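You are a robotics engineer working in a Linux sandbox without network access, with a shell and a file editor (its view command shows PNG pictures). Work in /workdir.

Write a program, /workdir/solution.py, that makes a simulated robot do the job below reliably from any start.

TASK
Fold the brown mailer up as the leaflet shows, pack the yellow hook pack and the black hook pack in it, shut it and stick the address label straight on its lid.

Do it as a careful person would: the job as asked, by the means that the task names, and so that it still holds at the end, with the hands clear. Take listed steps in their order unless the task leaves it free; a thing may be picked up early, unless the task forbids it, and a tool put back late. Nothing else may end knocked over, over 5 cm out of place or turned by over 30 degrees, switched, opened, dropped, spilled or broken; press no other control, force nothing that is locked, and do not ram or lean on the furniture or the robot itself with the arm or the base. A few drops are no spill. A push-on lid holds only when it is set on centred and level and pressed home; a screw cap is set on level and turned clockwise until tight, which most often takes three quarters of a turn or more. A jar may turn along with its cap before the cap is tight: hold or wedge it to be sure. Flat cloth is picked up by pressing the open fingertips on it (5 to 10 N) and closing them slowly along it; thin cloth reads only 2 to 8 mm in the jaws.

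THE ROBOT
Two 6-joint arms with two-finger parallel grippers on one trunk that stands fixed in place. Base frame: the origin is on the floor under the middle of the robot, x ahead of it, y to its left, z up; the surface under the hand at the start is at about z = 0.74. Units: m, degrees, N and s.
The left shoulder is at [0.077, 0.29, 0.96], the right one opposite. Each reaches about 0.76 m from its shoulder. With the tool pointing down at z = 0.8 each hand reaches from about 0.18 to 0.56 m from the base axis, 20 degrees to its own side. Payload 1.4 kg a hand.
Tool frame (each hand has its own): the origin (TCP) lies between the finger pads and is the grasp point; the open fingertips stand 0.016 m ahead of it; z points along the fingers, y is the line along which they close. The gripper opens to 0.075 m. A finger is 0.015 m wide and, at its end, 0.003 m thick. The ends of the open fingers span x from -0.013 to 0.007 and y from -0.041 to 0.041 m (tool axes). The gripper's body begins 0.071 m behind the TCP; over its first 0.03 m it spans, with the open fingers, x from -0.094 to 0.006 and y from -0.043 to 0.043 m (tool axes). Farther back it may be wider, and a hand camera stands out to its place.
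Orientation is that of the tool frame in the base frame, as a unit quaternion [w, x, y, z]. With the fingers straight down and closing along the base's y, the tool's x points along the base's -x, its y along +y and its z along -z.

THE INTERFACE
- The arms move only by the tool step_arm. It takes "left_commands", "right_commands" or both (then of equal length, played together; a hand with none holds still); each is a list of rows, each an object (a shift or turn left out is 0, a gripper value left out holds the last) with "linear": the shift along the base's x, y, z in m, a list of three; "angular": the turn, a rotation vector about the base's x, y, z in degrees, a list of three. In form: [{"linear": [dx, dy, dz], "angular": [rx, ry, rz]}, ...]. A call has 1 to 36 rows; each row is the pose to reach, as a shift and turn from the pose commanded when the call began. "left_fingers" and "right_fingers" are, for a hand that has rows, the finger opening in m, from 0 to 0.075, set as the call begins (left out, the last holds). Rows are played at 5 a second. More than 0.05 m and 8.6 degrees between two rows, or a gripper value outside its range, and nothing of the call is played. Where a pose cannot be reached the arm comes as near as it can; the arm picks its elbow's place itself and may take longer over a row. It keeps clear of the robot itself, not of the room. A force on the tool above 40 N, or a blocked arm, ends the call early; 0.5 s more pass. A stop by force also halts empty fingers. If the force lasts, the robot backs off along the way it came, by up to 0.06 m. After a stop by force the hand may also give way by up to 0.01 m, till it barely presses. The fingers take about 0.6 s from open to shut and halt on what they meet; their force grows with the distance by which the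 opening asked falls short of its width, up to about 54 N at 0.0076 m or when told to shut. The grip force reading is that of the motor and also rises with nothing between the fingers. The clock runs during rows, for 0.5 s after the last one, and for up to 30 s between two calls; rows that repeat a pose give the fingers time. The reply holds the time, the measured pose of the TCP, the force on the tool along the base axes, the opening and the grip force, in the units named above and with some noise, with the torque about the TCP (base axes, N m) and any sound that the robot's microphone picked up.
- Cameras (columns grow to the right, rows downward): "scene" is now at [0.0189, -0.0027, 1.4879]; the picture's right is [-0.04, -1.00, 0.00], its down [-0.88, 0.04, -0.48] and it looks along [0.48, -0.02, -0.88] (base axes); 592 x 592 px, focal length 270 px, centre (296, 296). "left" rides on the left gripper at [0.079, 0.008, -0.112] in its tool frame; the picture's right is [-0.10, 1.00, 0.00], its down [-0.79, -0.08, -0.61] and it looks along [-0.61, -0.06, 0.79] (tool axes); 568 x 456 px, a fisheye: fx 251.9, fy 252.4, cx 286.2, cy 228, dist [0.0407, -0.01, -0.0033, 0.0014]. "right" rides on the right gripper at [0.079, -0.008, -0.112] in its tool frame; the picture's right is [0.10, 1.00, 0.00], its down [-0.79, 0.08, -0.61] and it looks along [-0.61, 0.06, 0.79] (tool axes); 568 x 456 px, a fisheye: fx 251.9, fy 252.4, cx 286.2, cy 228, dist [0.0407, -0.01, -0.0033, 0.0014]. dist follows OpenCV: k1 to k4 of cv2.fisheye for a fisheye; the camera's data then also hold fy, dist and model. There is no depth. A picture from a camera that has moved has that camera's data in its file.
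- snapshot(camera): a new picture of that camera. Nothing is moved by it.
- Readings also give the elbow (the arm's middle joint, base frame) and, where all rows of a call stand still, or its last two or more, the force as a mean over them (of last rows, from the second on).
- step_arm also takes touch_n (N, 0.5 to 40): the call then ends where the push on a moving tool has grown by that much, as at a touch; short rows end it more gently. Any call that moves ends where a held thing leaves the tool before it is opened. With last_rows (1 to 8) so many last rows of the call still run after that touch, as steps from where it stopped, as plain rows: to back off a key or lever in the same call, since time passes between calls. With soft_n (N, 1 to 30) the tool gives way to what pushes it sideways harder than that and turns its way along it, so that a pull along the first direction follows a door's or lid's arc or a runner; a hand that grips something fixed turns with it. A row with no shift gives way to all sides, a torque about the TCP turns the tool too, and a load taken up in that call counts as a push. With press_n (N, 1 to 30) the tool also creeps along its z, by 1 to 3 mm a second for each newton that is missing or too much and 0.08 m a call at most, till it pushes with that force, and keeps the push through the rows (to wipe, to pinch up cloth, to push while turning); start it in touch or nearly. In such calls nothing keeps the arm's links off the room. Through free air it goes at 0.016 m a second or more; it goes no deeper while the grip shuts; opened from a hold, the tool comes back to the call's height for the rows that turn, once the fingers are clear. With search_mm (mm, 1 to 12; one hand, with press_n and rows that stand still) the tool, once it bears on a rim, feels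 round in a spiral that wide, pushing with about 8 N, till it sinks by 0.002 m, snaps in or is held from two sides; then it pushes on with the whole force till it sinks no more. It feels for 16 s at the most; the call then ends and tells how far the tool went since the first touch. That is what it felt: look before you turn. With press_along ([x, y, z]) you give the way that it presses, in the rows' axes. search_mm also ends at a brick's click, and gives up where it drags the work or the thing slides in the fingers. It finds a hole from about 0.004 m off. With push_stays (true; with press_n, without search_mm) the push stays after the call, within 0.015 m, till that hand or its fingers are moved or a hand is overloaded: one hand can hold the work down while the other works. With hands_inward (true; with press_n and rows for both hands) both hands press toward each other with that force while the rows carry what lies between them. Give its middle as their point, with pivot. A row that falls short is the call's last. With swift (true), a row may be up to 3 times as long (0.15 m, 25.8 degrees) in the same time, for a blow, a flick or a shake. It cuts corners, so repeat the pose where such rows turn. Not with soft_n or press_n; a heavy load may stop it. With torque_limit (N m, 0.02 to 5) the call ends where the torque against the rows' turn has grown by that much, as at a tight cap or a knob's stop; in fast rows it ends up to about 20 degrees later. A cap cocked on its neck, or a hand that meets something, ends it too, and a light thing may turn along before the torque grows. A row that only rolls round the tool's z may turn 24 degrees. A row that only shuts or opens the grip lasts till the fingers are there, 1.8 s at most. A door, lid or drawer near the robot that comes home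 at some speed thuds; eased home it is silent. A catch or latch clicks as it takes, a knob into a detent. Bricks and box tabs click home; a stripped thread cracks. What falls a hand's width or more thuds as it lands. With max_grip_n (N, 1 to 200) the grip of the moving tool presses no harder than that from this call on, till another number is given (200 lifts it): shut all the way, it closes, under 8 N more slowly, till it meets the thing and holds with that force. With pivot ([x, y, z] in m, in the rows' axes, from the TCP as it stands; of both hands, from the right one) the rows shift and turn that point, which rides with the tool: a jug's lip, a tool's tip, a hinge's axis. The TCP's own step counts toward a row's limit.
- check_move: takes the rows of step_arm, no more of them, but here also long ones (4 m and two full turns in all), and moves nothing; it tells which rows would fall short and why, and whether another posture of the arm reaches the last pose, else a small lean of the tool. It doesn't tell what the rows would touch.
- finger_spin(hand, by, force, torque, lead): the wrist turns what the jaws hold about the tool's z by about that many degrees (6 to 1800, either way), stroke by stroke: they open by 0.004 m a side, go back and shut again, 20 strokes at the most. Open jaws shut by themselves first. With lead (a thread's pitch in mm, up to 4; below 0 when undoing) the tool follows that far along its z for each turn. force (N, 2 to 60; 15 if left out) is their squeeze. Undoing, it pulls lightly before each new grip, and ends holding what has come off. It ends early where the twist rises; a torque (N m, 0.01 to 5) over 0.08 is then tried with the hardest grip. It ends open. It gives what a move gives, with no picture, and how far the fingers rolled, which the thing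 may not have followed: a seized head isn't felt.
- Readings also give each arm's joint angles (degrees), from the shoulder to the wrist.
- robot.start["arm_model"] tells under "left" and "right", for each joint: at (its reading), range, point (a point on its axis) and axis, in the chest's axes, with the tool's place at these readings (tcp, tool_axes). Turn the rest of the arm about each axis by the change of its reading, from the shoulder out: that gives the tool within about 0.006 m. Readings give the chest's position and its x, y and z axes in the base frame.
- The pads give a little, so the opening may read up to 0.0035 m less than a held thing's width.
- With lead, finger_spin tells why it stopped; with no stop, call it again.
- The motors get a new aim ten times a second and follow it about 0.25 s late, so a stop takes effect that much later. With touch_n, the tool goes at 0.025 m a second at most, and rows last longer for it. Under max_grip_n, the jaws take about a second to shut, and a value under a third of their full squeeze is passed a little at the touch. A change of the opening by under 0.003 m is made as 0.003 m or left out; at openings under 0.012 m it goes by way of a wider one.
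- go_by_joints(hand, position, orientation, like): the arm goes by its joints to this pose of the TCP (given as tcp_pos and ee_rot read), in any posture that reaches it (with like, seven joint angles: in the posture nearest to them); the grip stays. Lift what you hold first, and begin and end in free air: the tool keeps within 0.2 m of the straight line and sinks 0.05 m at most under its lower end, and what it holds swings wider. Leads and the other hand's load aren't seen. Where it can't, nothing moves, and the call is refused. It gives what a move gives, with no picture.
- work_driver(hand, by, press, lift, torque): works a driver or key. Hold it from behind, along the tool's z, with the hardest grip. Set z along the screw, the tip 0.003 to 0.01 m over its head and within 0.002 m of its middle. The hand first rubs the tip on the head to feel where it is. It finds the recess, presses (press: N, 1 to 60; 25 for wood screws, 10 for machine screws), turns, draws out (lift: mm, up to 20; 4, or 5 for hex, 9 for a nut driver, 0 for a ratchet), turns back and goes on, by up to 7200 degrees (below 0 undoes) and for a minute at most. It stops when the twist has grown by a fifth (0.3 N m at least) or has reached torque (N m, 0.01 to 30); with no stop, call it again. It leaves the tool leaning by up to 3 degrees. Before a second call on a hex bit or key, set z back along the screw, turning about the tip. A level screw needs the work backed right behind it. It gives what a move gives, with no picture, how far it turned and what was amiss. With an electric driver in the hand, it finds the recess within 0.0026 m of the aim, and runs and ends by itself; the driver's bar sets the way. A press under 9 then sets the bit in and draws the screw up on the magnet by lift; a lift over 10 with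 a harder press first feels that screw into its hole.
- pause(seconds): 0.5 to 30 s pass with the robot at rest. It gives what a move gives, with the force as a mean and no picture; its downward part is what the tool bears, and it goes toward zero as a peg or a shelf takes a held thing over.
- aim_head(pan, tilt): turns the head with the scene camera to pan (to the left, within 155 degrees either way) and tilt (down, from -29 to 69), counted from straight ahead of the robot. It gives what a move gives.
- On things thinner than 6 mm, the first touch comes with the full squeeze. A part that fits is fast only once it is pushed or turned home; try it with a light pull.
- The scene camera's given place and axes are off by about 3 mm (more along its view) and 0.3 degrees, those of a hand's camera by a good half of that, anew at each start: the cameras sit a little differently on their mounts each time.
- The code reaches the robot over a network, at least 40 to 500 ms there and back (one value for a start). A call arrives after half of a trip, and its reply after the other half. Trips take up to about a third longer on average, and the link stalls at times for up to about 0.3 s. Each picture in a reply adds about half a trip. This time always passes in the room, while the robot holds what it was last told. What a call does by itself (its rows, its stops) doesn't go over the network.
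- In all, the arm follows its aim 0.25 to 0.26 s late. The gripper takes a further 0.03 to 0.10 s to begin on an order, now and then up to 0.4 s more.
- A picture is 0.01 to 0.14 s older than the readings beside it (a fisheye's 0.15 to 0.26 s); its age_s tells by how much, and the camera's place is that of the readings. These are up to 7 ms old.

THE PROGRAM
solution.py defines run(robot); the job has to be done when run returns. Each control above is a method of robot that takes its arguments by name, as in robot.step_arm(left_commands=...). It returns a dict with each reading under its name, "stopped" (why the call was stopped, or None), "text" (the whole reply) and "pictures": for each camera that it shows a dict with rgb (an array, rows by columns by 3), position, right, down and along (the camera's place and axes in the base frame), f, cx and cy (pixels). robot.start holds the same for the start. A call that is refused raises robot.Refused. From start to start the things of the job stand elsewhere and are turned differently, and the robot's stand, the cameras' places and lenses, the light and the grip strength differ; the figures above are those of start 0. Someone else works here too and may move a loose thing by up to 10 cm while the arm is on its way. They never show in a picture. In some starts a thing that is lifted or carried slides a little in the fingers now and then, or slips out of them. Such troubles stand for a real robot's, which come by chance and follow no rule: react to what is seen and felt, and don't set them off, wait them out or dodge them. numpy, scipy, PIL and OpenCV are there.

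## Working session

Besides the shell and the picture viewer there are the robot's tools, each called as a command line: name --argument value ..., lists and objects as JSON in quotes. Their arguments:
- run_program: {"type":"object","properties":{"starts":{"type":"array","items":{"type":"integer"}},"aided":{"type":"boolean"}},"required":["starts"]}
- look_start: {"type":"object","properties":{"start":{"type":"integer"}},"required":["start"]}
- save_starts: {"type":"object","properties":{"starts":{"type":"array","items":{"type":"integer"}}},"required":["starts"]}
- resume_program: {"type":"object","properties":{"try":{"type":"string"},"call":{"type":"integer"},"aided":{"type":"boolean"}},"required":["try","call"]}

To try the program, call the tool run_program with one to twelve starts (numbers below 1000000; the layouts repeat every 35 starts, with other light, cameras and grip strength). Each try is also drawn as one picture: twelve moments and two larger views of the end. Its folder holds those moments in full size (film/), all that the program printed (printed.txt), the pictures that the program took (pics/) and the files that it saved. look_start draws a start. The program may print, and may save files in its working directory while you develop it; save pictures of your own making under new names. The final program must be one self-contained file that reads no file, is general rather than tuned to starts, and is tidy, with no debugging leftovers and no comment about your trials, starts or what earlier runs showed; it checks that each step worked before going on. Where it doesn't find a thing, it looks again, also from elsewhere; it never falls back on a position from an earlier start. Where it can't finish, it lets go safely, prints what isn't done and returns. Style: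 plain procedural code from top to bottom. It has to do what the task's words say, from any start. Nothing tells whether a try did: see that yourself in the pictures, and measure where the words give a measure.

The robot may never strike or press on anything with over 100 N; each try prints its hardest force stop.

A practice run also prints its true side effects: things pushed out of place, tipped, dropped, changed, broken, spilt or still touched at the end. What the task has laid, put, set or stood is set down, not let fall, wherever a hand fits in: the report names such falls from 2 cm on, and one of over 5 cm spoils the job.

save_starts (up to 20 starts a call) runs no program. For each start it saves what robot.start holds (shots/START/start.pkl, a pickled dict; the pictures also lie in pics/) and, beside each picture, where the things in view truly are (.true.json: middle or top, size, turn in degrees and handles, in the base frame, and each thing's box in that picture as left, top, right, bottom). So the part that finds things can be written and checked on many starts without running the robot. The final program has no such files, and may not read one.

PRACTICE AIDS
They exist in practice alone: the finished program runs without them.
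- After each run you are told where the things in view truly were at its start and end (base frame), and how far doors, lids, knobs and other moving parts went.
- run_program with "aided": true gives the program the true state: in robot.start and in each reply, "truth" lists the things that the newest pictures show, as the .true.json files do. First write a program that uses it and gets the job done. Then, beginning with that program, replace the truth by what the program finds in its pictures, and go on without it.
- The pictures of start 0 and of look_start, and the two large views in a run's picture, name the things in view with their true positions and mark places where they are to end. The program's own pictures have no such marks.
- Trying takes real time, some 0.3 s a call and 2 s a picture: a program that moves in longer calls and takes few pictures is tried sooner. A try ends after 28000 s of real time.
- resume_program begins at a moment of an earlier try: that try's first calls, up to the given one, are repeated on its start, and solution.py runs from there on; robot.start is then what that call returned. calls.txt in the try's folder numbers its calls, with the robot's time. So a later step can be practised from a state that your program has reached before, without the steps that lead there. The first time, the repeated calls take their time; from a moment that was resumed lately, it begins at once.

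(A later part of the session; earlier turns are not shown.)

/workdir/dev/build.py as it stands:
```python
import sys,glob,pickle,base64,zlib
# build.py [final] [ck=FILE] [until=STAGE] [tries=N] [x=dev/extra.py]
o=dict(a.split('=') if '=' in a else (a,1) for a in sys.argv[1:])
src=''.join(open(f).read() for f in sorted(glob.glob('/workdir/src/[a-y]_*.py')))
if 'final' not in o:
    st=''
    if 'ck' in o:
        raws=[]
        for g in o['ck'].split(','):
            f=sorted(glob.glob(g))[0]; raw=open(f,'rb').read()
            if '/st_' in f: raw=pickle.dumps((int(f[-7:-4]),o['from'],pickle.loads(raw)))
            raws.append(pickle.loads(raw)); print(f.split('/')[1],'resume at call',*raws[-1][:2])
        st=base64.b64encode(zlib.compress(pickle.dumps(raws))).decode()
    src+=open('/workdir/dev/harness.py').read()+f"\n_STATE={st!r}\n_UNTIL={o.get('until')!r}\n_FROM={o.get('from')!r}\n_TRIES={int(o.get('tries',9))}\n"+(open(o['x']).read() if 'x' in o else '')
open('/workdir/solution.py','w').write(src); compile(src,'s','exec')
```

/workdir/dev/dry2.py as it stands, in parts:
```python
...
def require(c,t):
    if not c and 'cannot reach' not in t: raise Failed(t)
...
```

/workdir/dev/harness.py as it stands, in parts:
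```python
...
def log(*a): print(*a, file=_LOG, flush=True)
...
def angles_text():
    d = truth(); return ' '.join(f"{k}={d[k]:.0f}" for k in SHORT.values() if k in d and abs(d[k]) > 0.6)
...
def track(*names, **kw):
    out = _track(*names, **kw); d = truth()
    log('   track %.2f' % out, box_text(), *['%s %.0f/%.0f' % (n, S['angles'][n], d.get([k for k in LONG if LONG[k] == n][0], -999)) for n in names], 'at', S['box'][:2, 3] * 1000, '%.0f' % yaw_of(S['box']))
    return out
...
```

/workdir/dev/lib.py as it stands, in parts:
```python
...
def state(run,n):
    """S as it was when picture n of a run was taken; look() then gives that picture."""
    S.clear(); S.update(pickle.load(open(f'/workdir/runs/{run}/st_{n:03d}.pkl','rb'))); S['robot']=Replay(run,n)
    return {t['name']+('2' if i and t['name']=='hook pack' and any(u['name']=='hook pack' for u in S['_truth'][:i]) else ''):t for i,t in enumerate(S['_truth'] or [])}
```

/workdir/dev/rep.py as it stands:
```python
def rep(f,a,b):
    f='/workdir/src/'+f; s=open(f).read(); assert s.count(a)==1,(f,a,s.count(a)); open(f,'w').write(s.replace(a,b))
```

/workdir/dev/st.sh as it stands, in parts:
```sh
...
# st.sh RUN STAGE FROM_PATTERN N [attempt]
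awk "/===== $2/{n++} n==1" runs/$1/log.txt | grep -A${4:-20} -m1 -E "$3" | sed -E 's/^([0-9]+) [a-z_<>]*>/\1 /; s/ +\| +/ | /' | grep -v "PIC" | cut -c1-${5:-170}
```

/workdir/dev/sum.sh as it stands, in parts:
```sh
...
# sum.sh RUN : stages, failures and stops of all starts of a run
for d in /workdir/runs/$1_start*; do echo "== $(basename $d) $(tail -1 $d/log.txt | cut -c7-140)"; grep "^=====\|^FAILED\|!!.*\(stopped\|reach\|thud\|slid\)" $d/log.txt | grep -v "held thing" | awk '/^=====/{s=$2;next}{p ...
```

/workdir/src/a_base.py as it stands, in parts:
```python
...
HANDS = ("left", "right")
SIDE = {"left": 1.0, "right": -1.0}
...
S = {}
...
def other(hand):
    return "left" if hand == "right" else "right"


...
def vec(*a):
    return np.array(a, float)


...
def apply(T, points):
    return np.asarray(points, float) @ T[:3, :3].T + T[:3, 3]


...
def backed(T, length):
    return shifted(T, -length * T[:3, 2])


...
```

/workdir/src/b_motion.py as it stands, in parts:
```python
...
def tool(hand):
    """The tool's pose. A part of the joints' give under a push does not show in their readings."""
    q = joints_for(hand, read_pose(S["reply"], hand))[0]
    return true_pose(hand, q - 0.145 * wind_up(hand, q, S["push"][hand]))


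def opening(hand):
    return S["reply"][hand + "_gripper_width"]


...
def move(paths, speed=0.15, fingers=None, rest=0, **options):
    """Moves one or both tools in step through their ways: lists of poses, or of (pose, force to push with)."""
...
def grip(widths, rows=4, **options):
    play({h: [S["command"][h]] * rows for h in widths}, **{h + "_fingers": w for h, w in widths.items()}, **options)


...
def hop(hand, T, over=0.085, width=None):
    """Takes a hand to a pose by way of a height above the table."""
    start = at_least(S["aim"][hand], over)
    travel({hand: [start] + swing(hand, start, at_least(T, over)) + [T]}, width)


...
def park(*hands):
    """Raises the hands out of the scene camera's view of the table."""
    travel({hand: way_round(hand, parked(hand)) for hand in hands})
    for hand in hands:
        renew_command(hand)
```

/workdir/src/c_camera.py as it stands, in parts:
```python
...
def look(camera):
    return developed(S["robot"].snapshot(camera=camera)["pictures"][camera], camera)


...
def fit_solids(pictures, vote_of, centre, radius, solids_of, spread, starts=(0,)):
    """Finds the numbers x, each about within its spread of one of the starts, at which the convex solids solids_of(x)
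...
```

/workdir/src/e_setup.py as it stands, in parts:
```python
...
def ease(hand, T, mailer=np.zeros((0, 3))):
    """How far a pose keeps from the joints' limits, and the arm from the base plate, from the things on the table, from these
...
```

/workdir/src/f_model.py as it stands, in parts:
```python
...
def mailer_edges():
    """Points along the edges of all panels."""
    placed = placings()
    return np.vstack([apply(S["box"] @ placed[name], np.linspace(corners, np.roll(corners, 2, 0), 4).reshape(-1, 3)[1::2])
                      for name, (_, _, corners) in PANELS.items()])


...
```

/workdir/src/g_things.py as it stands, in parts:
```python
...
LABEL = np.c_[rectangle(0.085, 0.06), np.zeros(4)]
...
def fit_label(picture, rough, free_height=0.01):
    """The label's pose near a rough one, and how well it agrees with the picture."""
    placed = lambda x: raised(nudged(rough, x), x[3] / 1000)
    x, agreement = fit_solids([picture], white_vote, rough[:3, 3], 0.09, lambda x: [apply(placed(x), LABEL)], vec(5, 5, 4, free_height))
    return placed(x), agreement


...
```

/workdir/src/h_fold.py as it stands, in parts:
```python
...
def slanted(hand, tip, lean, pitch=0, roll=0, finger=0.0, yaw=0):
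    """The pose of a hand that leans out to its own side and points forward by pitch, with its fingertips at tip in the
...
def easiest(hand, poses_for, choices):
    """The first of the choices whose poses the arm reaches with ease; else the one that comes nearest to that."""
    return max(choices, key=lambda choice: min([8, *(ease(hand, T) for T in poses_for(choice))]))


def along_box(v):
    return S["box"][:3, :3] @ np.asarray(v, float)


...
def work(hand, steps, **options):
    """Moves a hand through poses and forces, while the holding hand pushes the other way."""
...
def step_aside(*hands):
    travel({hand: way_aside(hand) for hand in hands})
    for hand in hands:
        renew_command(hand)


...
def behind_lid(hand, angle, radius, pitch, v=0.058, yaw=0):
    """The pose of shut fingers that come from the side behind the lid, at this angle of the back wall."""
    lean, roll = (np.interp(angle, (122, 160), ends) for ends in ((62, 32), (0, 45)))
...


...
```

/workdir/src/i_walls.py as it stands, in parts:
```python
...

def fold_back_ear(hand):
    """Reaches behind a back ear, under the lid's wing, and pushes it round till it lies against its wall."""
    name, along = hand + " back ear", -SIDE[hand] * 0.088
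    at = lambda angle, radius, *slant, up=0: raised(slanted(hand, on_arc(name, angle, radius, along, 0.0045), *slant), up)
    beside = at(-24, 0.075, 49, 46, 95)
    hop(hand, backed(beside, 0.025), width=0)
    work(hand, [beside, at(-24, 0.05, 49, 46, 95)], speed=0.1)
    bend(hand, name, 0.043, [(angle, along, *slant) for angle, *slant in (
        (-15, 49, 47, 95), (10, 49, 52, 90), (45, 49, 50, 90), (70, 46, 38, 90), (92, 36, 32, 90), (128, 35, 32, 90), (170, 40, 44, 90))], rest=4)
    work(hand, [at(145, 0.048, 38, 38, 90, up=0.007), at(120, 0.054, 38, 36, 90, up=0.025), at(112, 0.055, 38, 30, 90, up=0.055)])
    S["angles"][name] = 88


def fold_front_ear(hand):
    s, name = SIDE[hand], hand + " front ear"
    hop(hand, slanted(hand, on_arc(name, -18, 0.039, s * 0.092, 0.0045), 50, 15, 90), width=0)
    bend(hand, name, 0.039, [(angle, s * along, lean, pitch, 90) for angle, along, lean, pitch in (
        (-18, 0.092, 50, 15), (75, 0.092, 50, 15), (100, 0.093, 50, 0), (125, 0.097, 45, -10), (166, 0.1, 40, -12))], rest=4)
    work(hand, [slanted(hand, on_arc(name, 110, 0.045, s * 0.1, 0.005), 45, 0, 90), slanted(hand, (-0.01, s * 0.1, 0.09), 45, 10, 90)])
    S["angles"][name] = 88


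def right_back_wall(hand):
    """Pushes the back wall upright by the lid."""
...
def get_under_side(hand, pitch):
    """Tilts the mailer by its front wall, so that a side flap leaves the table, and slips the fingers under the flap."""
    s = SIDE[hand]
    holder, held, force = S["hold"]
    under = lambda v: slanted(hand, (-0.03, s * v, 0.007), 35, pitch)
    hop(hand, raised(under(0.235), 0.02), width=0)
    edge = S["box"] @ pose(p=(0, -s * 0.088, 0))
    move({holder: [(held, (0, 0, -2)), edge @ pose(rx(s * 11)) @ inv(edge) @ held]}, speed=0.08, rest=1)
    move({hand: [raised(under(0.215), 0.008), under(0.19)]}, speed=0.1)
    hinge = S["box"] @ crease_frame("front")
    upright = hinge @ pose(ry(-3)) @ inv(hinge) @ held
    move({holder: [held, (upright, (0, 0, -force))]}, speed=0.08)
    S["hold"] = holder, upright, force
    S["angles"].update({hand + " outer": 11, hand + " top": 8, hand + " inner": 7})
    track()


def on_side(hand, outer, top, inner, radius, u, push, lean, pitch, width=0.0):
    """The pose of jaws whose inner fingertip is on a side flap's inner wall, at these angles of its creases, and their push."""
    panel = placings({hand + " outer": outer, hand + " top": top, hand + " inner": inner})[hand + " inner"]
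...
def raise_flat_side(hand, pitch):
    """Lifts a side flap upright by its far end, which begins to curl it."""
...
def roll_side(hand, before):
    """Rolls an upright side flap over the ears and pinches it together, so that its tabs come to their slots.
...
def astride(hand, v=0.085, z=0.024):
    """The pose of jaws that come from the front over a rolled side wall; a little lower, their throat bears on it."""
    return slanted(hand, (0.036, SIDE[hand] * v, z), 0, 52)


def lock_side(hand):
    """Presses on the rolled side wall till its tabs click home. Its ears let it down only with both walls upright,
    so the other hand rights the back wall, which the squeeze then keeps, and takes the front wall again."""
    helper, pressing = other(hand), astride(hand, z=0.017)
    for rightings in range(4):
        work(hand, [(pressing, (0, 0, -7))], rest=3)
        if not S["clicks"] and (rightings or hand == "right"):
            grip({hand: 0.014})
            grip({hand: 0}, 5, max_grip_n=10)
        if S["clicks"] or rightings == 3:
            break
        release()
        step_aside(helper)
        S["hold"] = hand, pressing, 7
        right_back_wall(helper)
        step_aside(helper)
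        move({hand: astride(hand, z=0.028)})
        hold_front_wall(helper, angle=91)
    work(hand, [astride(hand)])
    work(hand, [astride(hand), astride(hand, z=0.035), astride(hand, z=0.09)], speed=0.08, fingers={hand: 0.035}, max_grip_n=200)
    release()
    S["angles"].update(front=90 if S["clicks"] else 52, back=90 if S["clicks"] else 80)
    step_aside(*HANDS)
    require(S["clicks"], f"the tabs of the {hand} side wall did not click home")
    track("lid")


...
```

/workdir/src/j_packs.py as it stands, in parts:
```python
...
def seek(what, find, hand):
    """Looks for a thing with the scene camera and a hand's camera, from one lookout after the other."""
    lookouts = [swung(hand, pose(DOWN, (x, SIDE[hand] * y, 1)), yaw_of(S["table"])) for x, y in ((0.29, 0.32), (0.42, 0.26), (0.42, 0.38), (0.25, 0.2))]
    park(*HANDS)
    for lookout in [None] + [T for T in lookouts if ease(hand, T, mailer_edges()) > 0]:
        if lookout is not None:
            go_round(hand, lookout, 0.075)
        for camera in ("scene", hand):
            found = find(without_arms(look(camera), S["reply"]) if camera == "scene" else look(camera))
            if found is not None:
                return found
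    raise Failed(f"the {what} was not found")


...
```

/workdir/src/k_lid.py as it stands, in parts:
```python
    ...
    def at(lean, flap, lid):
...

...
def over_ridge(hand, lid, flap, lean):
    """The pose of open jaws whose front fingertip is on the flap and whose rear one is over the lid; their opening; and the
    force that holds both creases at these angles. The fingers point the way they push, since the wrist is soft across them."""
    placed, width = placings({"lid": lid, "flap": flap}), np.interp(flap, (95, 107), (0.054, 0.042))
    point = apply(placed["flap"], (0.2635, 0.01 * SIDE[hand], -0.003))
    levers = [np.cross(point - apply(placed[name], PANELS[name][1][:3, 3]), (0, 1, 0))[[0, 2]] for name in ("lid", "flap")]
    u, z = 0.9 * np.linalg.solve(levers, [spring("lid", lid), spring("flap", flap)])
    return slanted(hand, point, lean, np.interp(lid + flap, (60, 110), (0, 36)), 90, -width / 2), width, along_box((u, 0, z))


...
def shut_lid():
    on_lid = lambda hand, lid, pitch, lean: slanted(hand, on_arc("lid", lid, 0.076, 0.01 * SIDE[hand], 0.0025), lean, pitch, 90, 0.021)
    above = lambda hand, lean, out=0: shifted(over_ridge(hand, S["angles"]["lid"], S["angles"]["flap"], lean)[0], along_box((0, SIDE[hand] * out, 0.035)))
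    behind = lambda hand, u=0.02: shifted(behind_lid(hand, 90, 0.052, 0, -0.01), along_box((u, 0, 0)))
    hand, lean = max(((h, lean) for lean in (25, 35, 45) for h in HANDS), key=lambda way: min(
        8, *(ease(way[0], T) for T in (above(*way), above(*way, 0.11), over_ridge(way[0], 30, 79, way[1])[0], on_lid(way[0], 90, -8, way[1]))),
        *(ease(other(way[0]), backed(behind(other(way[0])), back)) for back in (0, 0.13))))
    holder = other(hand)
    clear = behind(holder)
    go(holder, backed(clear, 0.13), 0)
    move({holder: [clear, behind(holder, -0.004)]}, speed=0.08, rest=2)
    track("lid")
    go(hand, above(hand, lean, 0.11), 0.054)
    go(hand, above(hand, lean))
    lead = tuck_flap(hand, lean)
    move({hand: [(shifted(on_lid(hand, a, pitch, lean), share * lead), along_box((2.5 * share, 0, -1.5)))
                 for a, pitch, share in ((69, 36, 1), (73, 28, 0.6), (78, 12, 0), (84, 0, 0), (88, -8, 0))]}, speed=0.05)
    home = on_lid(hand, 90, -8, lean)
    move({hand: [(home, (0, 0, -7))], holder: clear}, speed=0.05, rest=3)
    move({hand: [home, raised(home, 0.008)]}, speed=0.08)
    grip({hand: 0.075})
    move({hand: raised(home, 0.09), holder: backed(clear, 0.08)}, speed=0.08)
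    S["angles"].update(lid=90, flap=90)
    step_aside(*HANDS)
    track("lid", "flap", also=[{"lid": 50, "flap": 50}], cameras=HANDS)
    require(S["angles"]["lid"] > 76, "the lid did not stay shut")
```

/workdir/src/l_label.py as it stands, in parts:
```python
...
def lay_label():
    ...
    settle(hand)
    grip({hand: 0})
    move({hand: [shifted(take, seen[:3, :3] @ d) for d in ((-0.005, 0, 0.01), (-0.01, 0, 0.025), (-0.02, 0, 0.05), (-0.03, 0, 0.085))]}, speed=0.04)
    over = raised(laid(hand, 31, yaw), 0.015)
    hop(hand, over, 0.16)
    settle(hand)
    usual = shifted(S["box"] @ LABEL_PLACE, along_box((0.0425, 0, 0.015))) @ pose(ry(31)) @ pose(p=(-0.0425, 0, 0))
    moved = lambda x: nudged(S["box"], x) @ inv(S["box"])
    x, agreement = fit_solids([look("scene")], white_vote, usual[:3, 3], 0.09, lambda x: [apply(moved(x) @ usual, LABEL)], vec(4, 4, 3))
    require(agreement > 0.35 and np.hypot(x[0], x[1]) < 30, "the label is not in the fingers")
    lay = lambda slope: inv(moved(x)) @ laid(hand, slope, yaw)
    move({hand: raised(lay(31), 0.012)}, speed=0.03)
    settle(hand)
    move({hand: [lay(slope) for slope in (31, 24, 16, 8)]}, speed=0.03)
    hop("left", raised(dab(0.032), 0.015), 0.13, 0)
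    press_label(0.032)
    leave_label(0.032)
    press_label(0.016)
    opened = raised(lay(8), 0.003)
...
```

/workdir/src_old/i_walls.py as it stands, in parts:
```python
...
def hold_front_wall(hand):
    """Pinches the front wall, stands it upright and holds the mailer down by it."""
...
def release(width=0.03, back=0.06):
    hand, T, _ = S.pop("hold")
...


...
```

```bash
cd /workdir; cp -r src /tmp/src_110; python3 - <<'EOF'
exec(open('dev/rep.py').read())
rep('i_walls.py','''    beside = at(-24, 0.075, 49, 46, 95)
    hop(hand, backed(beside, 0.025), width=0)
    work(hand, [beside, at(-24, 0.05, 49, 46, 95)], speed=0.1)
''','''    beside = at(-26, 0.078, 49, 46, 95)
    hop(hand, backed(beside, 0.025), width=0)
    work(hand, [beside, at(-38, 0.05, 49, 46, 95)], speed=0.1)
''')
rep('i_walls.py','''def fold_front_ear(hand):''','''def push_wing_back(hand):
    """Pushes the upright lid back by a wing till it stays a little so; else the rising side flap catches on the wing's edge."""
    before = lambda u: slanted(hand, (u, SIDE[hand] * 0.112, 0.125), 38, 30, 90)
    work(hand, [before(0.03), (before(0.09), along_box((0.6, 0, 0))), before(0.02)], speed=0.08)
    S["angles"].update({"lid": -5, hand + " wing": -4})


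def fold_front_ear(hand):''')
rep('i_walls.py','''    S["angles"].update({hand + " outer": 11, hand + " top": 8, hand + " inner": 7})
    track()
''','''    S["angles"].update({hand + " outer": 11, hand + " top": 8, hand + " inner": 7})
    ear = hand + " back ear"
    track(ear, also=[{ear: 10}])
    require(S["angles"][ear] > 55, f"the {ear} did not stay folded")
    S["angles"][ear] = 88
''')
s=open('src/i_walls.py').read()
a=s.index('def lock_side'); b=s.index('    work(hand, [astride(hand)])\n    work(hand, [astride(hand), astride(hand, z=0.035)')
s=s[:a]+'''def bear_down(hand):
    work(hand, [(astride(hand, z=0.017), (0, 0, -7))], rest=3)


def slide_tabs(hand):
    """Between loose jaws the pressed wall goes home, if its tabs are in their slots. Else it comes down on them short of
    the slots, and the shutting jaws slide them there."""
    grip({hand: 0.014})
    if not S["clicks"]:
        work(hand, [astride(hand, z=0.027)], rest=1)
        bear_down(hand)
    for squeeze in (10, 20):
        if opening(hand) > 0.0098:
            grip({hand: 0}, 5, max_grip_n=squeeze)


def right_both_walls(hand):
    """While a hand squeezes the rolled wall, and so the ears in it, the other one rights the back wall and takes the front wall again."""
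    helper = other(hand)
    release()
    step_aside(helper)
    S["hold"] = hand, S["aim"][hand], 7
    right_back_wall(helper)
    step_aside(helper)
    move({hand: astride(hand, z=0.028)})
    hold_front_wall(helper, angle=91)
    bear_down(hand)


def lock_side(hand):
    """Presses on the rolled side wall till its tabs click home. Its ears let it down only with both walls upright,
    which the first side, once locked, keeps so."""
    bear_down(hand)
    for remedy in 3 * [right_both_walls if hand == "left" else slide_tabs, slide_tabs, slide_tabs]:
        if not S["clicks"]:
            remedy(hand)
'''+s[b:]
s=s.replace('''            fold_back_ear(hand)
            fold_front_ear(hand)
''','''            fold_back_ear(hand)
            if hand == "right":
                push_wing_back(hand)
            fold_front_ear(hand)
''')
open('src/i_walls.py','w').write(s)
rep('k_lid.py','(0.2635, 0.01 * SIDE[hand], -0.003)','(0.2635, -0.004 * SIDE[hand], -0.003)')
rep('k_lid.py','0.076, 0.01 * SIDE[hand], 0.0025)','0.076, -0.004 * SIDE[hand], 0.0025)')
rep('k_lid.py','behind_lid(hand, 90, 0.052, 0, -0.01)','behind_lid(hand, 90, 0.052, 0, 0.004)')
rep('l_label.py','''    x, agreement = fit_solids([look("scene")], white_vote, usual[:3, 3], 0.09, lambda x: [apply(moved(x) @ usual, LABEL)], vec(4, 4, 3))
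    require(agreement > 0.35 and np.hypot(x[0], x[1]) < 30, "the label is not in the fingers")
''','''    picture = look("scene")
    x, agreement = fit_solids([picture], white_vote, usual[:3, 3], 0.09, lambda x: [apply(moved(x) @ usual, LABEL)], vec(4, 4, 3))
    if agreement < 0.45 or np.hypot(x[0], x[1]) > 25:  # missed, or hidden by the arm
        require(fit_label(picture, label)[1] < 0.55, "the label is still on its feeder")
        x = np.zeros(3)
''')
rep('j_packs.py','''    park(*HANDS)
    for lookout in [None] + [T for T in lookouts if ease(hand, T, mailer_edges()) > 0]:
        if lookout is not None:
''','''    for lookout in [None] + [T for T in lookouts if ease(hand, T, mailer_edges()) > 0]:
        park(*HANDS)
        if lookout is not None:
''')
EOF
cat > /tmp/x1.py <<'EOF'
_fs = fold_side
def fold_side(hand):
    pitch = easiest(hand, lambda pitch: [slanted(hand, (-0.03, SIDE[hand] * 0.235, 0.007), 35, pitch)], (30, 35, 25, 20, 15))
    move({hand: slanted(hand, (-0.03, SIDE[hand] * 0.235, 0.007), 35, pitch)})
    S['angles'].update({'right outer': 3, 'right top': 2, 'right inner': 2})
    fold_back_ear(hand); push_wing_back(hand); log(angles_text()); fold_front_ear(hand)
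    get_under_side(hand, pitch)
    before = tool(other(hand))
    raise_flat_side(hand, pitch); roll_side(hand, before); lock_side(hand)
    raise _Stop
EOF
python3 dev/build.py ck=runs/110_start27/st_203.pkl from=fold_side_right x=/tmp/x1.py tries=1
cat > /tmp/a.py <<'EOF'
exec(open('dev/lib.py').read())
for run,n in (('110_start10',397),('110_start13',385),('110_start22',401)):
    t=state(run,n); print(run,fit_label(look('scene'),S['label'])[1] if S['label'] is not None else None)
EOF
python3 /tmp/a.py
```

```text
110_start27 resume at call 203 fold_side_right
110_start10 0.95662100456621
110_start13 0.07036590269400884
110_start22 0.0
```

resume_program --try "110_start27" --call 203 --aided true

```text
start 27: the program ran to its end; ended at 559 s after 26 calls; force stops 0; side effects: sample box front is still touched; sample box right side is still touched; sample box right inner is still touched; picture: runs/113_start27/film.png
truly, at the start (base frame, m): brown mailer middle [0.408, 0.392, 0.741], turned -106.0 degrees; hook pack middle [0.184, 0.468, 0.749], turned 26.0 degrees; brown mailer inside top [0.411, 0.391, 0.743], turned -106.0 degrees; hook pack middle [0.119, 0.631, 0.749], turned -55.0 degrees; address label middle [0.719, 0.129, 0.815], turned -11.0 degrees; brown mailer right front ear middle [0.295, 0.311, 0.741], turned to -0.0 degrees (shut 90.0, open 0.0); brown mailer front wall middle [0.324, 0.417, 0.741], turned to 0.0 degrees (shut 90.0, open 0.0); brown mailer right outer wall middle [0.374, 0.278, 0.741], turned to -0.0 degrees (shut 90.0, open 0.0); brown mailer right wall top middle [0.365, 0.246, 0.741], turned to 0.0 degrees (shut 90.0, open 0.0); brown mailer right inner wall middle [0.355, 0.214, 0.741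], turned to 0.0 degrees (shut 90.0, open 0.0); brown mailer left front ear middle [0.356, 0.522, 0.741], turned to -0.0 degrees (shut 90.0, open 0.0); brown mailer right back ear middle [0.459, 0.263, 0.741], turned to 0.0 degrees (shut 90.0, open 0.0); brown mailer back wall middle [0.491, 0.368, 0.741], turned to -0.0 degrees (shut 90.0, open 0.0); brown mailer left outer wall middle [0.441, 0.507, 0.741], turned to -0.0 degrees (shut 90.0, open 0.0); brown mailer left wall top middle [0.451, 0.539, 0.741], turned to 0.0 degrees (shut 90.0, open 0.0); brown mailer left back ear middle [0.521, 0.474, 0.741], turned to 0.0 degrees (shut 90.0, open 0.0)
truly, at the end (base frame, m): brown mailer middle [0.384, 0.213, 0.742], turned -78.0 degrees; brown mailer inside top [0.388, 0.213, 0.743], turned -78.0 degrees; hook pack middle [0.119, 0.631, 0.749], turned -55.0 degrees; address label middle [0.719, 0.129, 0.815], turned -11.0 degrees; brown mailer right inner wall middle [0.4, 0.139, 0.774], turned to 83.9 degrees (shut 90.0, open 0.0); brown mailer right outer wall middle [0.403, 0.126, 0.772], turned to 89.1 degrees (shut 90.0, open 0.0); brown mailer right wall top middle [0.402, 0.129, 0.803], turned to 82.9 degrees (shut 90.0, open 0.0); brown mailer right back ear middle [0.434, 0.136, 0.771], turned to 89.7 degrees (shut 90.0, open 0.0); brown mailer right front ear middle [0.372, 0.123, 0.77], turned to 89.5 degrees (shut 90.0, open 0.0); brown mailer front wall middle [0.329, 0.201, 0.772], turned to 91.2 degrees (shut 90.0, open 0.0); brown mailer left inner wall middle [0.367, 0.292, 0.773], turned to 94.2 degrees (shut 90.0, open 0.0); brown mailer left wall top middle [0.366, 0.296, 0.803], turned to 85.1 degrees (shut 90.0, open 0.0); brown mailer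 left outer wall middle [0.365, 0.299, 0.772], turned to 89.6 degrees (shut 90.0, open 0.0); brown mailer right lid wing middle [0.465, 0.128, 0.858], turned to -1.4 degrees (shut 90.0, open 0.0); brown mailer back wall middle [0.44, 0.225, 0.772], turned to 88.2 degrees (shut 90.0, open 0.0); brown mailer lid middle [0.444, 0.226, 0.857], turned to -1.2 degrees (shut 90.0, open 0.0)
truly, parts that move: brown mailer right front ear turns from 90 (shut) to 0 (open) degrees: -0 at the start, -0 to 171 on the way, 89.5 at the end; brown mailer front wall turns from 90 (shut) to 0 (open) degrees: 0 at the start, 0 to 91.3 on the way, 91.2 at the end; brown mailer right outer wall turns from 90 (shut) to 0 (open) degrees: -0 at the start, -0.2 to 90.6 on the way, 89.1 at the end; brown mailer right wall top turns from 90 (shut) to 0 (open) degrees: 0 at the start, 0 to 98.8 on the way, 82.9 at the end; brown mailer right inner wall turns from 90 (shut) to 0 (open) degrees: 0 at the start, 0 to 85.5 on the way, 83.9 at the end; brown mailer left front ear turns from 90 (shut) to 0 (open) degrees: -0 at the start, -0 to -0 on the way, -0 at the end; brown mailer right back ear turns from 90 (shut) to 0 (open) degrees: 0 at the start, 0 to 171.9 on the way, 89.7 at the end; brown mailer back wall turns from 90 (shut) to 0 (open) degrees: -0 at the start, -0 to 90.9 on the way, 88.2 at the end
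[228] fold_side_right F=91 B=88 rfe=90 rbe=90 lo=90 lt=85 li=94 ro=89 rt=83 ri=84 rw=-1
Failed('the right side wall did not roll over')
calls 229 t=558 F=91 B=88 rfe=90 rbe=90 lo=90 lt=85 li=94 ro=89 rt=83 ri=84 rw=-1
```

```bash
cd /workdir; grep -v PIC runs/113_start27/log.txt | sed -E 's/^([0-9]+) [a-z_<>]*>/\1 /; s/; the commanded.*//' | cut -c1-190
```

```text
===== fold_side_right t=0 F=91 B=91 lfe=90 rfe=89 lbe=90 lo=90 lt=85 li=94 ro=13 rt=8 ri=7
204 fold_side R(-30,-235,7)d(-1,-2,-3)F(2,1,-2)w0.0 | F=91 B=91 rfe=89 lo=90 lt=85 li=94 lw=12 box-2,-2,+1
205 travel R(82,-172,45)d(-2,-0,1)F(-4,-1,3)w0.0 | rbe=92 box-2,-2,+1
206 fold_back_ear L(-50,42,33)d(-4,2,-0)F(-3,0,7)w2.1 R(90,-122,33)d(-1,-0,-1)F(-3,-2,2)w0.0 |  box-2,-2,+1
207 bend L(-50,42,33)d(-3,1,-0)F(1,0,11)w2.2 R(44,-43,33)d(2,-3,-1)F(-1,0,2)w0.0 | rbe=172 box-1,-2,+1
208 fold_back_ear L(-50,42,33)d(-3,2,-0)F(2,2,7)w2.1 R(3,-69,87)d(-2,-2,-3)F(-2,-2,-2)w0.0 | rbe=97 box-1,-2,+1
209 push_wing_back L(-50,42,33)d(-3,2,-1)F(1,1,7)w2.1 R(20,-112,125)d(0,-1,-2)F(4,2,0)w0.0 | B=88 box-1,-2,+1
F=91 B=88 Lid=-1 rfe=89 rbe=97 lo=90 lt=85 li=94 rt=1 rw=-1
210 travel R(-74,-121,36)d(-2,2,-0)F(2,-0,2)w0.0 |  box-1,-2,+1
211 bend L(-50,42,33)d(-4,2,-1)F(-2,2,7)w2.1 R(-44,-48,45)d(-5,-1,-1)F(-1,-2,0)w0.0 | rfe=171 box-1,-2,+1
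212 fold_front_ear L(-50,42,33)d(-3,1,-0)F(-4,1,8)w2.1 R(-10,-100,90)d(1,-2,-1)F(6,4,-1)w0.0 | rfe=95 box-1,-2,+1
213 travel R(-30,-235,27)d(-3,-0,-1)F(-1,1,2)w0.0 |  box-1,-2,+1
214 get_under_side L(-50,49,41)d(-2,1,-2)F(-2,-1,1)w2.1 |  box+1,-1,+1 t11
215 get_under_side R(-30,-190,7)d(-0,-6,-2)F(-2,-3,2)w0.0 |  box+2,-0,+1 t11
216 get_under_side L(-48,42,33)d(1,2,0)F(-7,3,11)w2.3 | ro=12 rt=8 ri=7 box+4,-2,-0
   track 0.86 box+2,-2,-0 right back ear 90/-999 at [373.  210.1] 11
218 raise_flat_side L(-51,42,33)d(2,2,0)F(-5,-0,9)w2.3 R(-20,-148,90)d(-3,-4,-3)F(-4,-3,-0)w0.0 | ro=48 box+3,-3,-0
219 raise_flat_side L(-51,42,33)d(2,3,-0)F(-5,1,8)w2.4 R(-4,-78,79)d(0,-6,-2)F(-6,-6,3)w60.2 | ro=91 rt=15 ri=12 box+3,-2,-0
220 roll_side L(-51,42,33)d(2,2,-0)F(-3,2,9)w2.4 R(-8,-70,56)d(1,-1,3)F(-1,-2,3)w60.3 | rt=66 box+3,-2,-0
221 roll_side L(-51,42,33)d(3,2,0)F(-1,1,8)w2.3 R(5,-74,44)d(2,3,6)F(-2,-2,3)w46.3 | rt=97 box+3,-2,-0
222 roll_side L(-51,42,33)d(4,3,0)F(-1,-0,7)w2.2 R(16,-74,31)d(0,2,10)F(-1,1,3)w26.3 | rbe=94 ri=45 box+6,-1,+1
223 roll_side L(-51,42,33)d(6,2,0)F(-4,1,8)w2.2 R(36,-78,24)d(-4,5,7)F(-5,-6,3)w26.3 | ri=55 box+9,-1,+1
224 roll_side L(-51,42,33)d(9,4,0)F(-2,1,8)w2.2 R(36,-85,24)d(1,10,9)F(0,1,1)w16.7 | rt=81 ri=86 box+12,+1,+2
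225 grip R(36,-85,24)d(0,9,9)F(1,2,1)w17.2 | rfe=92 rbe=92 box+12,+1,+2
226 grip R(36,-85,24)d(1,9,9)F(0,3,0)w26.3 | rfe=90 rbe=90 ro=89 ri=78 box+11,+1,+2
227 roll_side L(-51,42,33)d(9,3,0)F(-2,1,7)w2.2 R(36,-85,32)d(-0,8,1)F(1,4,-3)w26.3 |  box+11,+1,+1
228 grip R(36,-85,32)d(-1,8,1)F(-2,-1,-0)w17.1 | ri=84 box+11,+1,+1
FAILED Failed('the right side wall did not roll over') F=91 B=88 rfe=90 rbe=90 lo=90 lt=85 li=94 ro=89 rt=83 ri=84 rw=-1
===== end t=558 cpu=1 F=91 B=88 rfe=90 rbe=90 lo=90 lt=85 li=94 ro=89 rt=83 ri=84 rw=-1
```

```bash
cd /workdir; ls src; wc -l src/*; cat src/i_walls.py
```

```text
a_base.py
b_motion.py
c_camera.py
d_blank.py
e_setup.py
f_model.py
g_things.py
h_fold.py
i_walls.py
j_packs.py
k_lid.py
l_label.py
m_job.py
   179 src/a_base.py
   261 src/b_motion.py
   194 src/c_camera.py
    95 src/d_blank.py
   217 src/e_setup.py
   105 src/f_model.py
    93 src/g_things.py
   304 src/h_fold.py
   200 src/i_walls.py
   146 src/j_packs.py
   133 src/k_lid.py
    88 src/l_label.py
    73 src/m_job.py
  2088 total


# ---------------------------------------------------------------- the ears and the side walls

def fold_back_ear(hand):
    """Reaches behind a back ear, under the lid's wing, and pushes it round till it lies against its wall."""
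    name, along = hand + " back ear", -SIDE[hand] * 0.088
    at = lambda angle, radius, *slant, up=0: raised(slanted(hand, on_arc(name, angle, radius, along, 0.0045), *slant), up)
    beside = at(-26, 0.078, 49, 46, 95)
    hop(hand, backed(beside, 0.025), width=0)
    work(hand, [beside, at(-38, 0.05, 49, 46, 95)], speed=0.1)
    bend(hand, name, 0.043, [(angle, along, *slant) for angle, *slant in (
        (-15, 49, 47, 95), (10, 49, 52, 90), (45, 49, 50, 90), (70, 46, 38, 90), (92, 36, 32, 90), (128, 35, 32, 90), (170, 40, 44, 90))], rest=4)
    work(hand, [at(145, 0.048, 38, 38, 90, up=0.007), at(120, 0.054, 38, 36, 90, up=0.025), at(112, 0.055, 38, 30, 90, up=0.055)])
    S["angles"][name] = 88


def push_wing_back(hand):
    """Pushes the upright lid back by a wing till it stays a little so; else the rising side flap catches on the wing's edge."""
    before = lambda u: slanted(hand, (u, SIDE[hand] * 0.112, 0.125), 38, 30, 90)
    work(hand, [before(0.03), (before(0.09), along_box((0.6, 0, 0))), before(0.02)], speed=0.08)
    S["angles"].update({"lid": -5, hand + " wing": -4})


def fold_front_ear(hand):
    s, name = SIDE[hand], hand + " front ear"
    hop(hand, slanted(hand, on_arc(name, -18, 0.039, s * 0.092, 0.0045), 50, 15, 90), width=0)
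    bend(hand, name, 0.039, [(angle, s * along, lean, pitch, 90) for angle, along, lean, pitch in (
        (-18, 0.092, 50, 15), (75, 0.092, 50, 15), (100, 0.093, 50, 0), (125, 0.097, 45, -10), (166, 0.1, 40, -12))], rest=4)
    work(hand, [slanted(hand, on_arc(name, 110, 0.045, s * 0.1, 0.005), 45, 0, 90), slanted(hand, (-0.01, s * 0.1, 0.09), 45, 10, 90)])
    S["angles"][name] = 88


def right_back_wall(hand):
    """Pushes the back wall upright by the lid."""
    start = np.clip(S["angles"]["back"] - 22, 40, 60)
    yaw = easiest(hand, lambda yaw: [behind_lid(hand, start, 0.084, 70 - start, v, yaw) for v in (0.15, 0.058)], (0, 8, 16))
    go(hand, behind_lid(hand, start, 0.084, 70 - start, 0.15, yaw), 0)
    push_lid(hand, [(start, 0.084, 70 - start, yaw), (78, 0.082, 5, yaw / 2), (100, 0.08, 0)], 3)
    leave_lid(hand, 72)


def get_under_side(hand, pitch):
    """Tilts the mailer by its front wall, so that a side flap leaves the table, and slips the fingers under the flap."""
    s = SIDE[hand]
    holder, held, force = S["hold"]
    under = lambda v: slanted(hand, (-0.03, s * v, 0.007), 35, pitch)
    hop(hand, raised(under(0.235), 0.02), width=0)
    edge = S["box"] @ pose(p=(0, -s * 0.088, 0))
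    move({holder: [(held, (0, 0, -2)), edge @ pose(rx(s * 11)) @ inv(edge) @ held]}, speed=0.08, rest=1)
    move({hand: [raised(under(0.215), 0.008), under(0.19)]}, speed=0.1)
    hinge = S["box"] @ crease_frame("front")
    upright = hinge @ pose(ry(-3)) @ inv(hinge) @ held
    move({holder: [held, (upright, (0, 0, -force))]}, speed=0.08)
    S["hold"] = holder, upright, force
    S["angles"].update({hand + " outer": 11, hand + " top": 8, hand + " inner": 7})
    ear = hand + " back ear"
    track(ear, also=[{ear: 10}])
    require(S["angles"][ear] > 55, f"the {ear} did not stay folded")
    S["angles"][ear] = 88


def on_side(hand, outer, top, inner, radius, u, push, lean, pitch, width=0.0):
    """The pose of jaws whose inner fingertip is on a side flap's inner wall, at these angles of its creases, and their push."""
    panel = placings({hand + " outer": outer, hand + " top": top, hand + " inner": inner})[hand + " inner"]
    point = apply(panel, (u, SIDE[hand] * (0.1561 + radius), -0.0025))
    return slanted(hand, point, lean, pitch, finger=-width / 2), push * along_box(panel[:3, 2])


def raise_flat_side(hand, pitch):
    """Lifts a side flap upright by its far end, which begins to curl it."""
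    work(hand, [on_side(hand, *way) for way in (
        (15, 2, 2, 0.038, -0.028, 0.2, 42, pitch), (35, 8, 6, 0.038, -0.025, 0.4, 55, min(pitch, 30)), (50, 11, 9, 0.04, -0.02, 0.5, 62, 25))], speed=0.08)
    work(hand, [on_side(hand, *way, 25, 0.06) for way in (
        (60, 14, 11, 0.04, -0.015, 0.6, 62), (75, 18, 14, 0.04, -0.015, 0.6, 62), (90, 22, 18, 0.04, -0.015, 0.8, 60))],
        speed=0.07, fingers={hand: 0.06})


def raise_curled_side(hand):
    """Pushes a side flap that has sprung back upright again, with the outer finger on its outer wall."""
    name = hand + " outer"
    behind = lambda angle: slanted(hand, on_arc(name, angle, 0.038, SIDE[hand] * 0.015, 0.002), 60, 25, finger=0.03)
    hop(hand, backed(behind(38), 0.035), 0.1, 0.06)
    work(hand, [behind(38)] + [(behind(angle), tangent(name, angle)) for angle in (55, 72, 90)], speed=0.07)


def follow_holder(before):
    """Takes the mailer to have slid along with the holding hand, as that gave way from an earlier pose."""
    holder, held, force = S["hold"]
    now = tool(holder)
    slide = pose(rz(yaw_of(now @ inv(before))), apply(now, TIP) * (1, 1, 0)) @ pose(p=apply(before, TIP) * (-1, -1, 0))
    if distance(slide @ S["box"], S["box"]) > 0.005:
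        S.update(box=slide @ S["box"], hold=(holder, slide @ held, force))


def roll_side(hand, before):
    """Rolls an upright side flap over the ears and pinches it together, so that its tabs come to their slots.
    before: the holding hand's pose when the mailer was last seen."""
    work(hand, [on_side(hand, *way, 25, 0.06) for way in ((90, 35, 30, 0.04, -0.015, 1, 45), (90, 50, 40, 0.038, -0.015, 1.2, 34))], speed=0.07)
    follow_holder(before)
    work(hand, [on_side(hand, 90, 68, 55, 0.033, 0, 1.7, 21, 35, 0.046)], speed=0.05, fingers={hand: 0.046})
    work(hand, [on_side(hand, 90, 80, 72, 0.038, 0.015, 1, 6, 46, 0.028)], speed=0.05, fingers={hand: 0.028})
    work(hand, [astride(hand, 0.078)], speed=0.05)
    work(hand, [astride(hand)], speed=0.05, fingers={hand: 0.011}, rest=1)
    grip({hand: 0}, 5, max_grip_n=6)
    if opening(hand) > 0.014:
        grip({hand: 0.026})
        work(hand, [astride(hand, z=0.032)])
        grip({hand: 0}, 6, max_grip_n=14)
    require(0.007 < opening(hand) < 0.016, f"the {hand} side wall did not roll over")
    S["angles"].update({hand + " outer": 90, hand + " top": 85, hand + " inner": 95, "back": 88})


def astride(hand, v=0.085, z=0.024):
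    """The pose of jaws that come from the front over a rolled side wall; a little lower, their throat bears on it."""
    return slanted(hand, (0.036, SIDE[hand] * v, z), 0, 52)


def bear_down(hand):
    work(hand, [(astride(hand, z=0.017), (0, 0, -7))], rest=3)


def slide_tabs(hand):
    """Between loose jaws the pressed wall goes home, if its tabs are in their slots. Else it comes down on them short of
    the slots, and the shutting jaws slide them there."""
    grip({hand: 0.014})
    if not S["clicks"]:
        work(hand, [astride(hand, z=0.027)], rest=1)
        bear_down(hand)
    for squeeze in (10, 20):
        if opening(hand) > 0.0098:
            grip({hand: 0}, 5, max_grip_n=squeeze)


def right_both_walls(hand):
    """While a hand squeezes the rolled wall, and so the ears in it, the other one rights the back wall and takes the front wall again."""
    helper = other(hand)
    release()
    step_aside(helper)
    S["hold"] = hand, S["aim"][hand], 7
    right_back_wall(helper)
    step_aside(helper)
    move({hand: astride(hand, z=0.028)})
    hold_front_wall(helper, angle=91)
    bear_down(hand)


def lock_side(hand):
    """Presses on the rolled side wall till its tabs click home. Its ears let it down only with both walls upright,
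    which the first side, once locked, keeps so."""
    bear_down(hand)
    for remedy in 3 * [right_both_walls if hand == "left" else slide_tabs, slide_tabs, slide_tabs]:
        if not S["clicks"]:
            remedy(hand)
    work(hand, [astride(hand)])
    work(hand, [astride(hand), astride(hand, z=0.035), astride(hand, z=0.09)], speed=0.08, fingers={hand: 0.035}, max_grip_n=200)
    release()
    S["angles"].update(front=90 if S["clicks"] else 52, back=90 if S["clicks"] else 80)
    step_aside(*HANDS)
    require(S["clicks"], f"the tabs of the {hand} side wall did not click home")
    track("lid")


def fold_side(hand):
    """Folds a side's ears in, rolls its flap over them and locks it."""
    if S.get("side") != hand:
        S.update(side=hand, clicks=0)
    if not S["clicks"]:
        place, _ = choose_place(SIDE_POSES) if hand == "left" else choose_place(mirrored(SIDE_POSES) + PACKING_POSES, left=0.19)
        hold_front_wall(other(hand), place)
        track("back")
        pitch = easiest(hand, lambda pitch: [slanted(hand, (-0.03, SIDE[hand] * 0.235, 0.007), 35, pitch)], (30, 35, 25, 20, 15))
        if S["angles"][hand + " outer"] < 25:
            fold_back_ear(hand)
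            if hand == "right":
                push_wing_back(hand)
            fold_front_ear(hand)
            if hand == "left":
                right_back_wall(hand)
            get_under_side(hand, pitch)
        before = tool(other(hand))
        if S["angles"][hand + " top"] + S["angles"][hand + " inner"] > 55:
            raise_curled_side(hand)
        else:
            if S["angles"][hand + " outer"] >= 25:
                hop(hand, slanted(hand, (-0.03, SIDE[hand] * 0.18, 0.03), 42, pitch), 0.1, 0)
            raise_flat_side(hand, pitch)
        roll_side(hand, before)
        lock_side(hand)


def press_sides():
    """Presses both side walls right down, on their tops."""
    for hand in HANDS:
        on_top = lambda lean: slanted(hand, (-0.01, SIDE[hand] * 0.081, 0.0645), lean, 22, 90)
        T = on_top(easiest(hand, lambda lean: [raised(on_top(lean), 0.045)], (-8, -3, 3, 10, 20)))
        hop(hand, raised(T, 0.02), 0.11, 0)
        move({hand: [T, (T, (0, 0, -13))]}, speed=0.06, rest=3)
        move({hand: [T, raised(T, 0.04)]})
        step_aside(hand)
```

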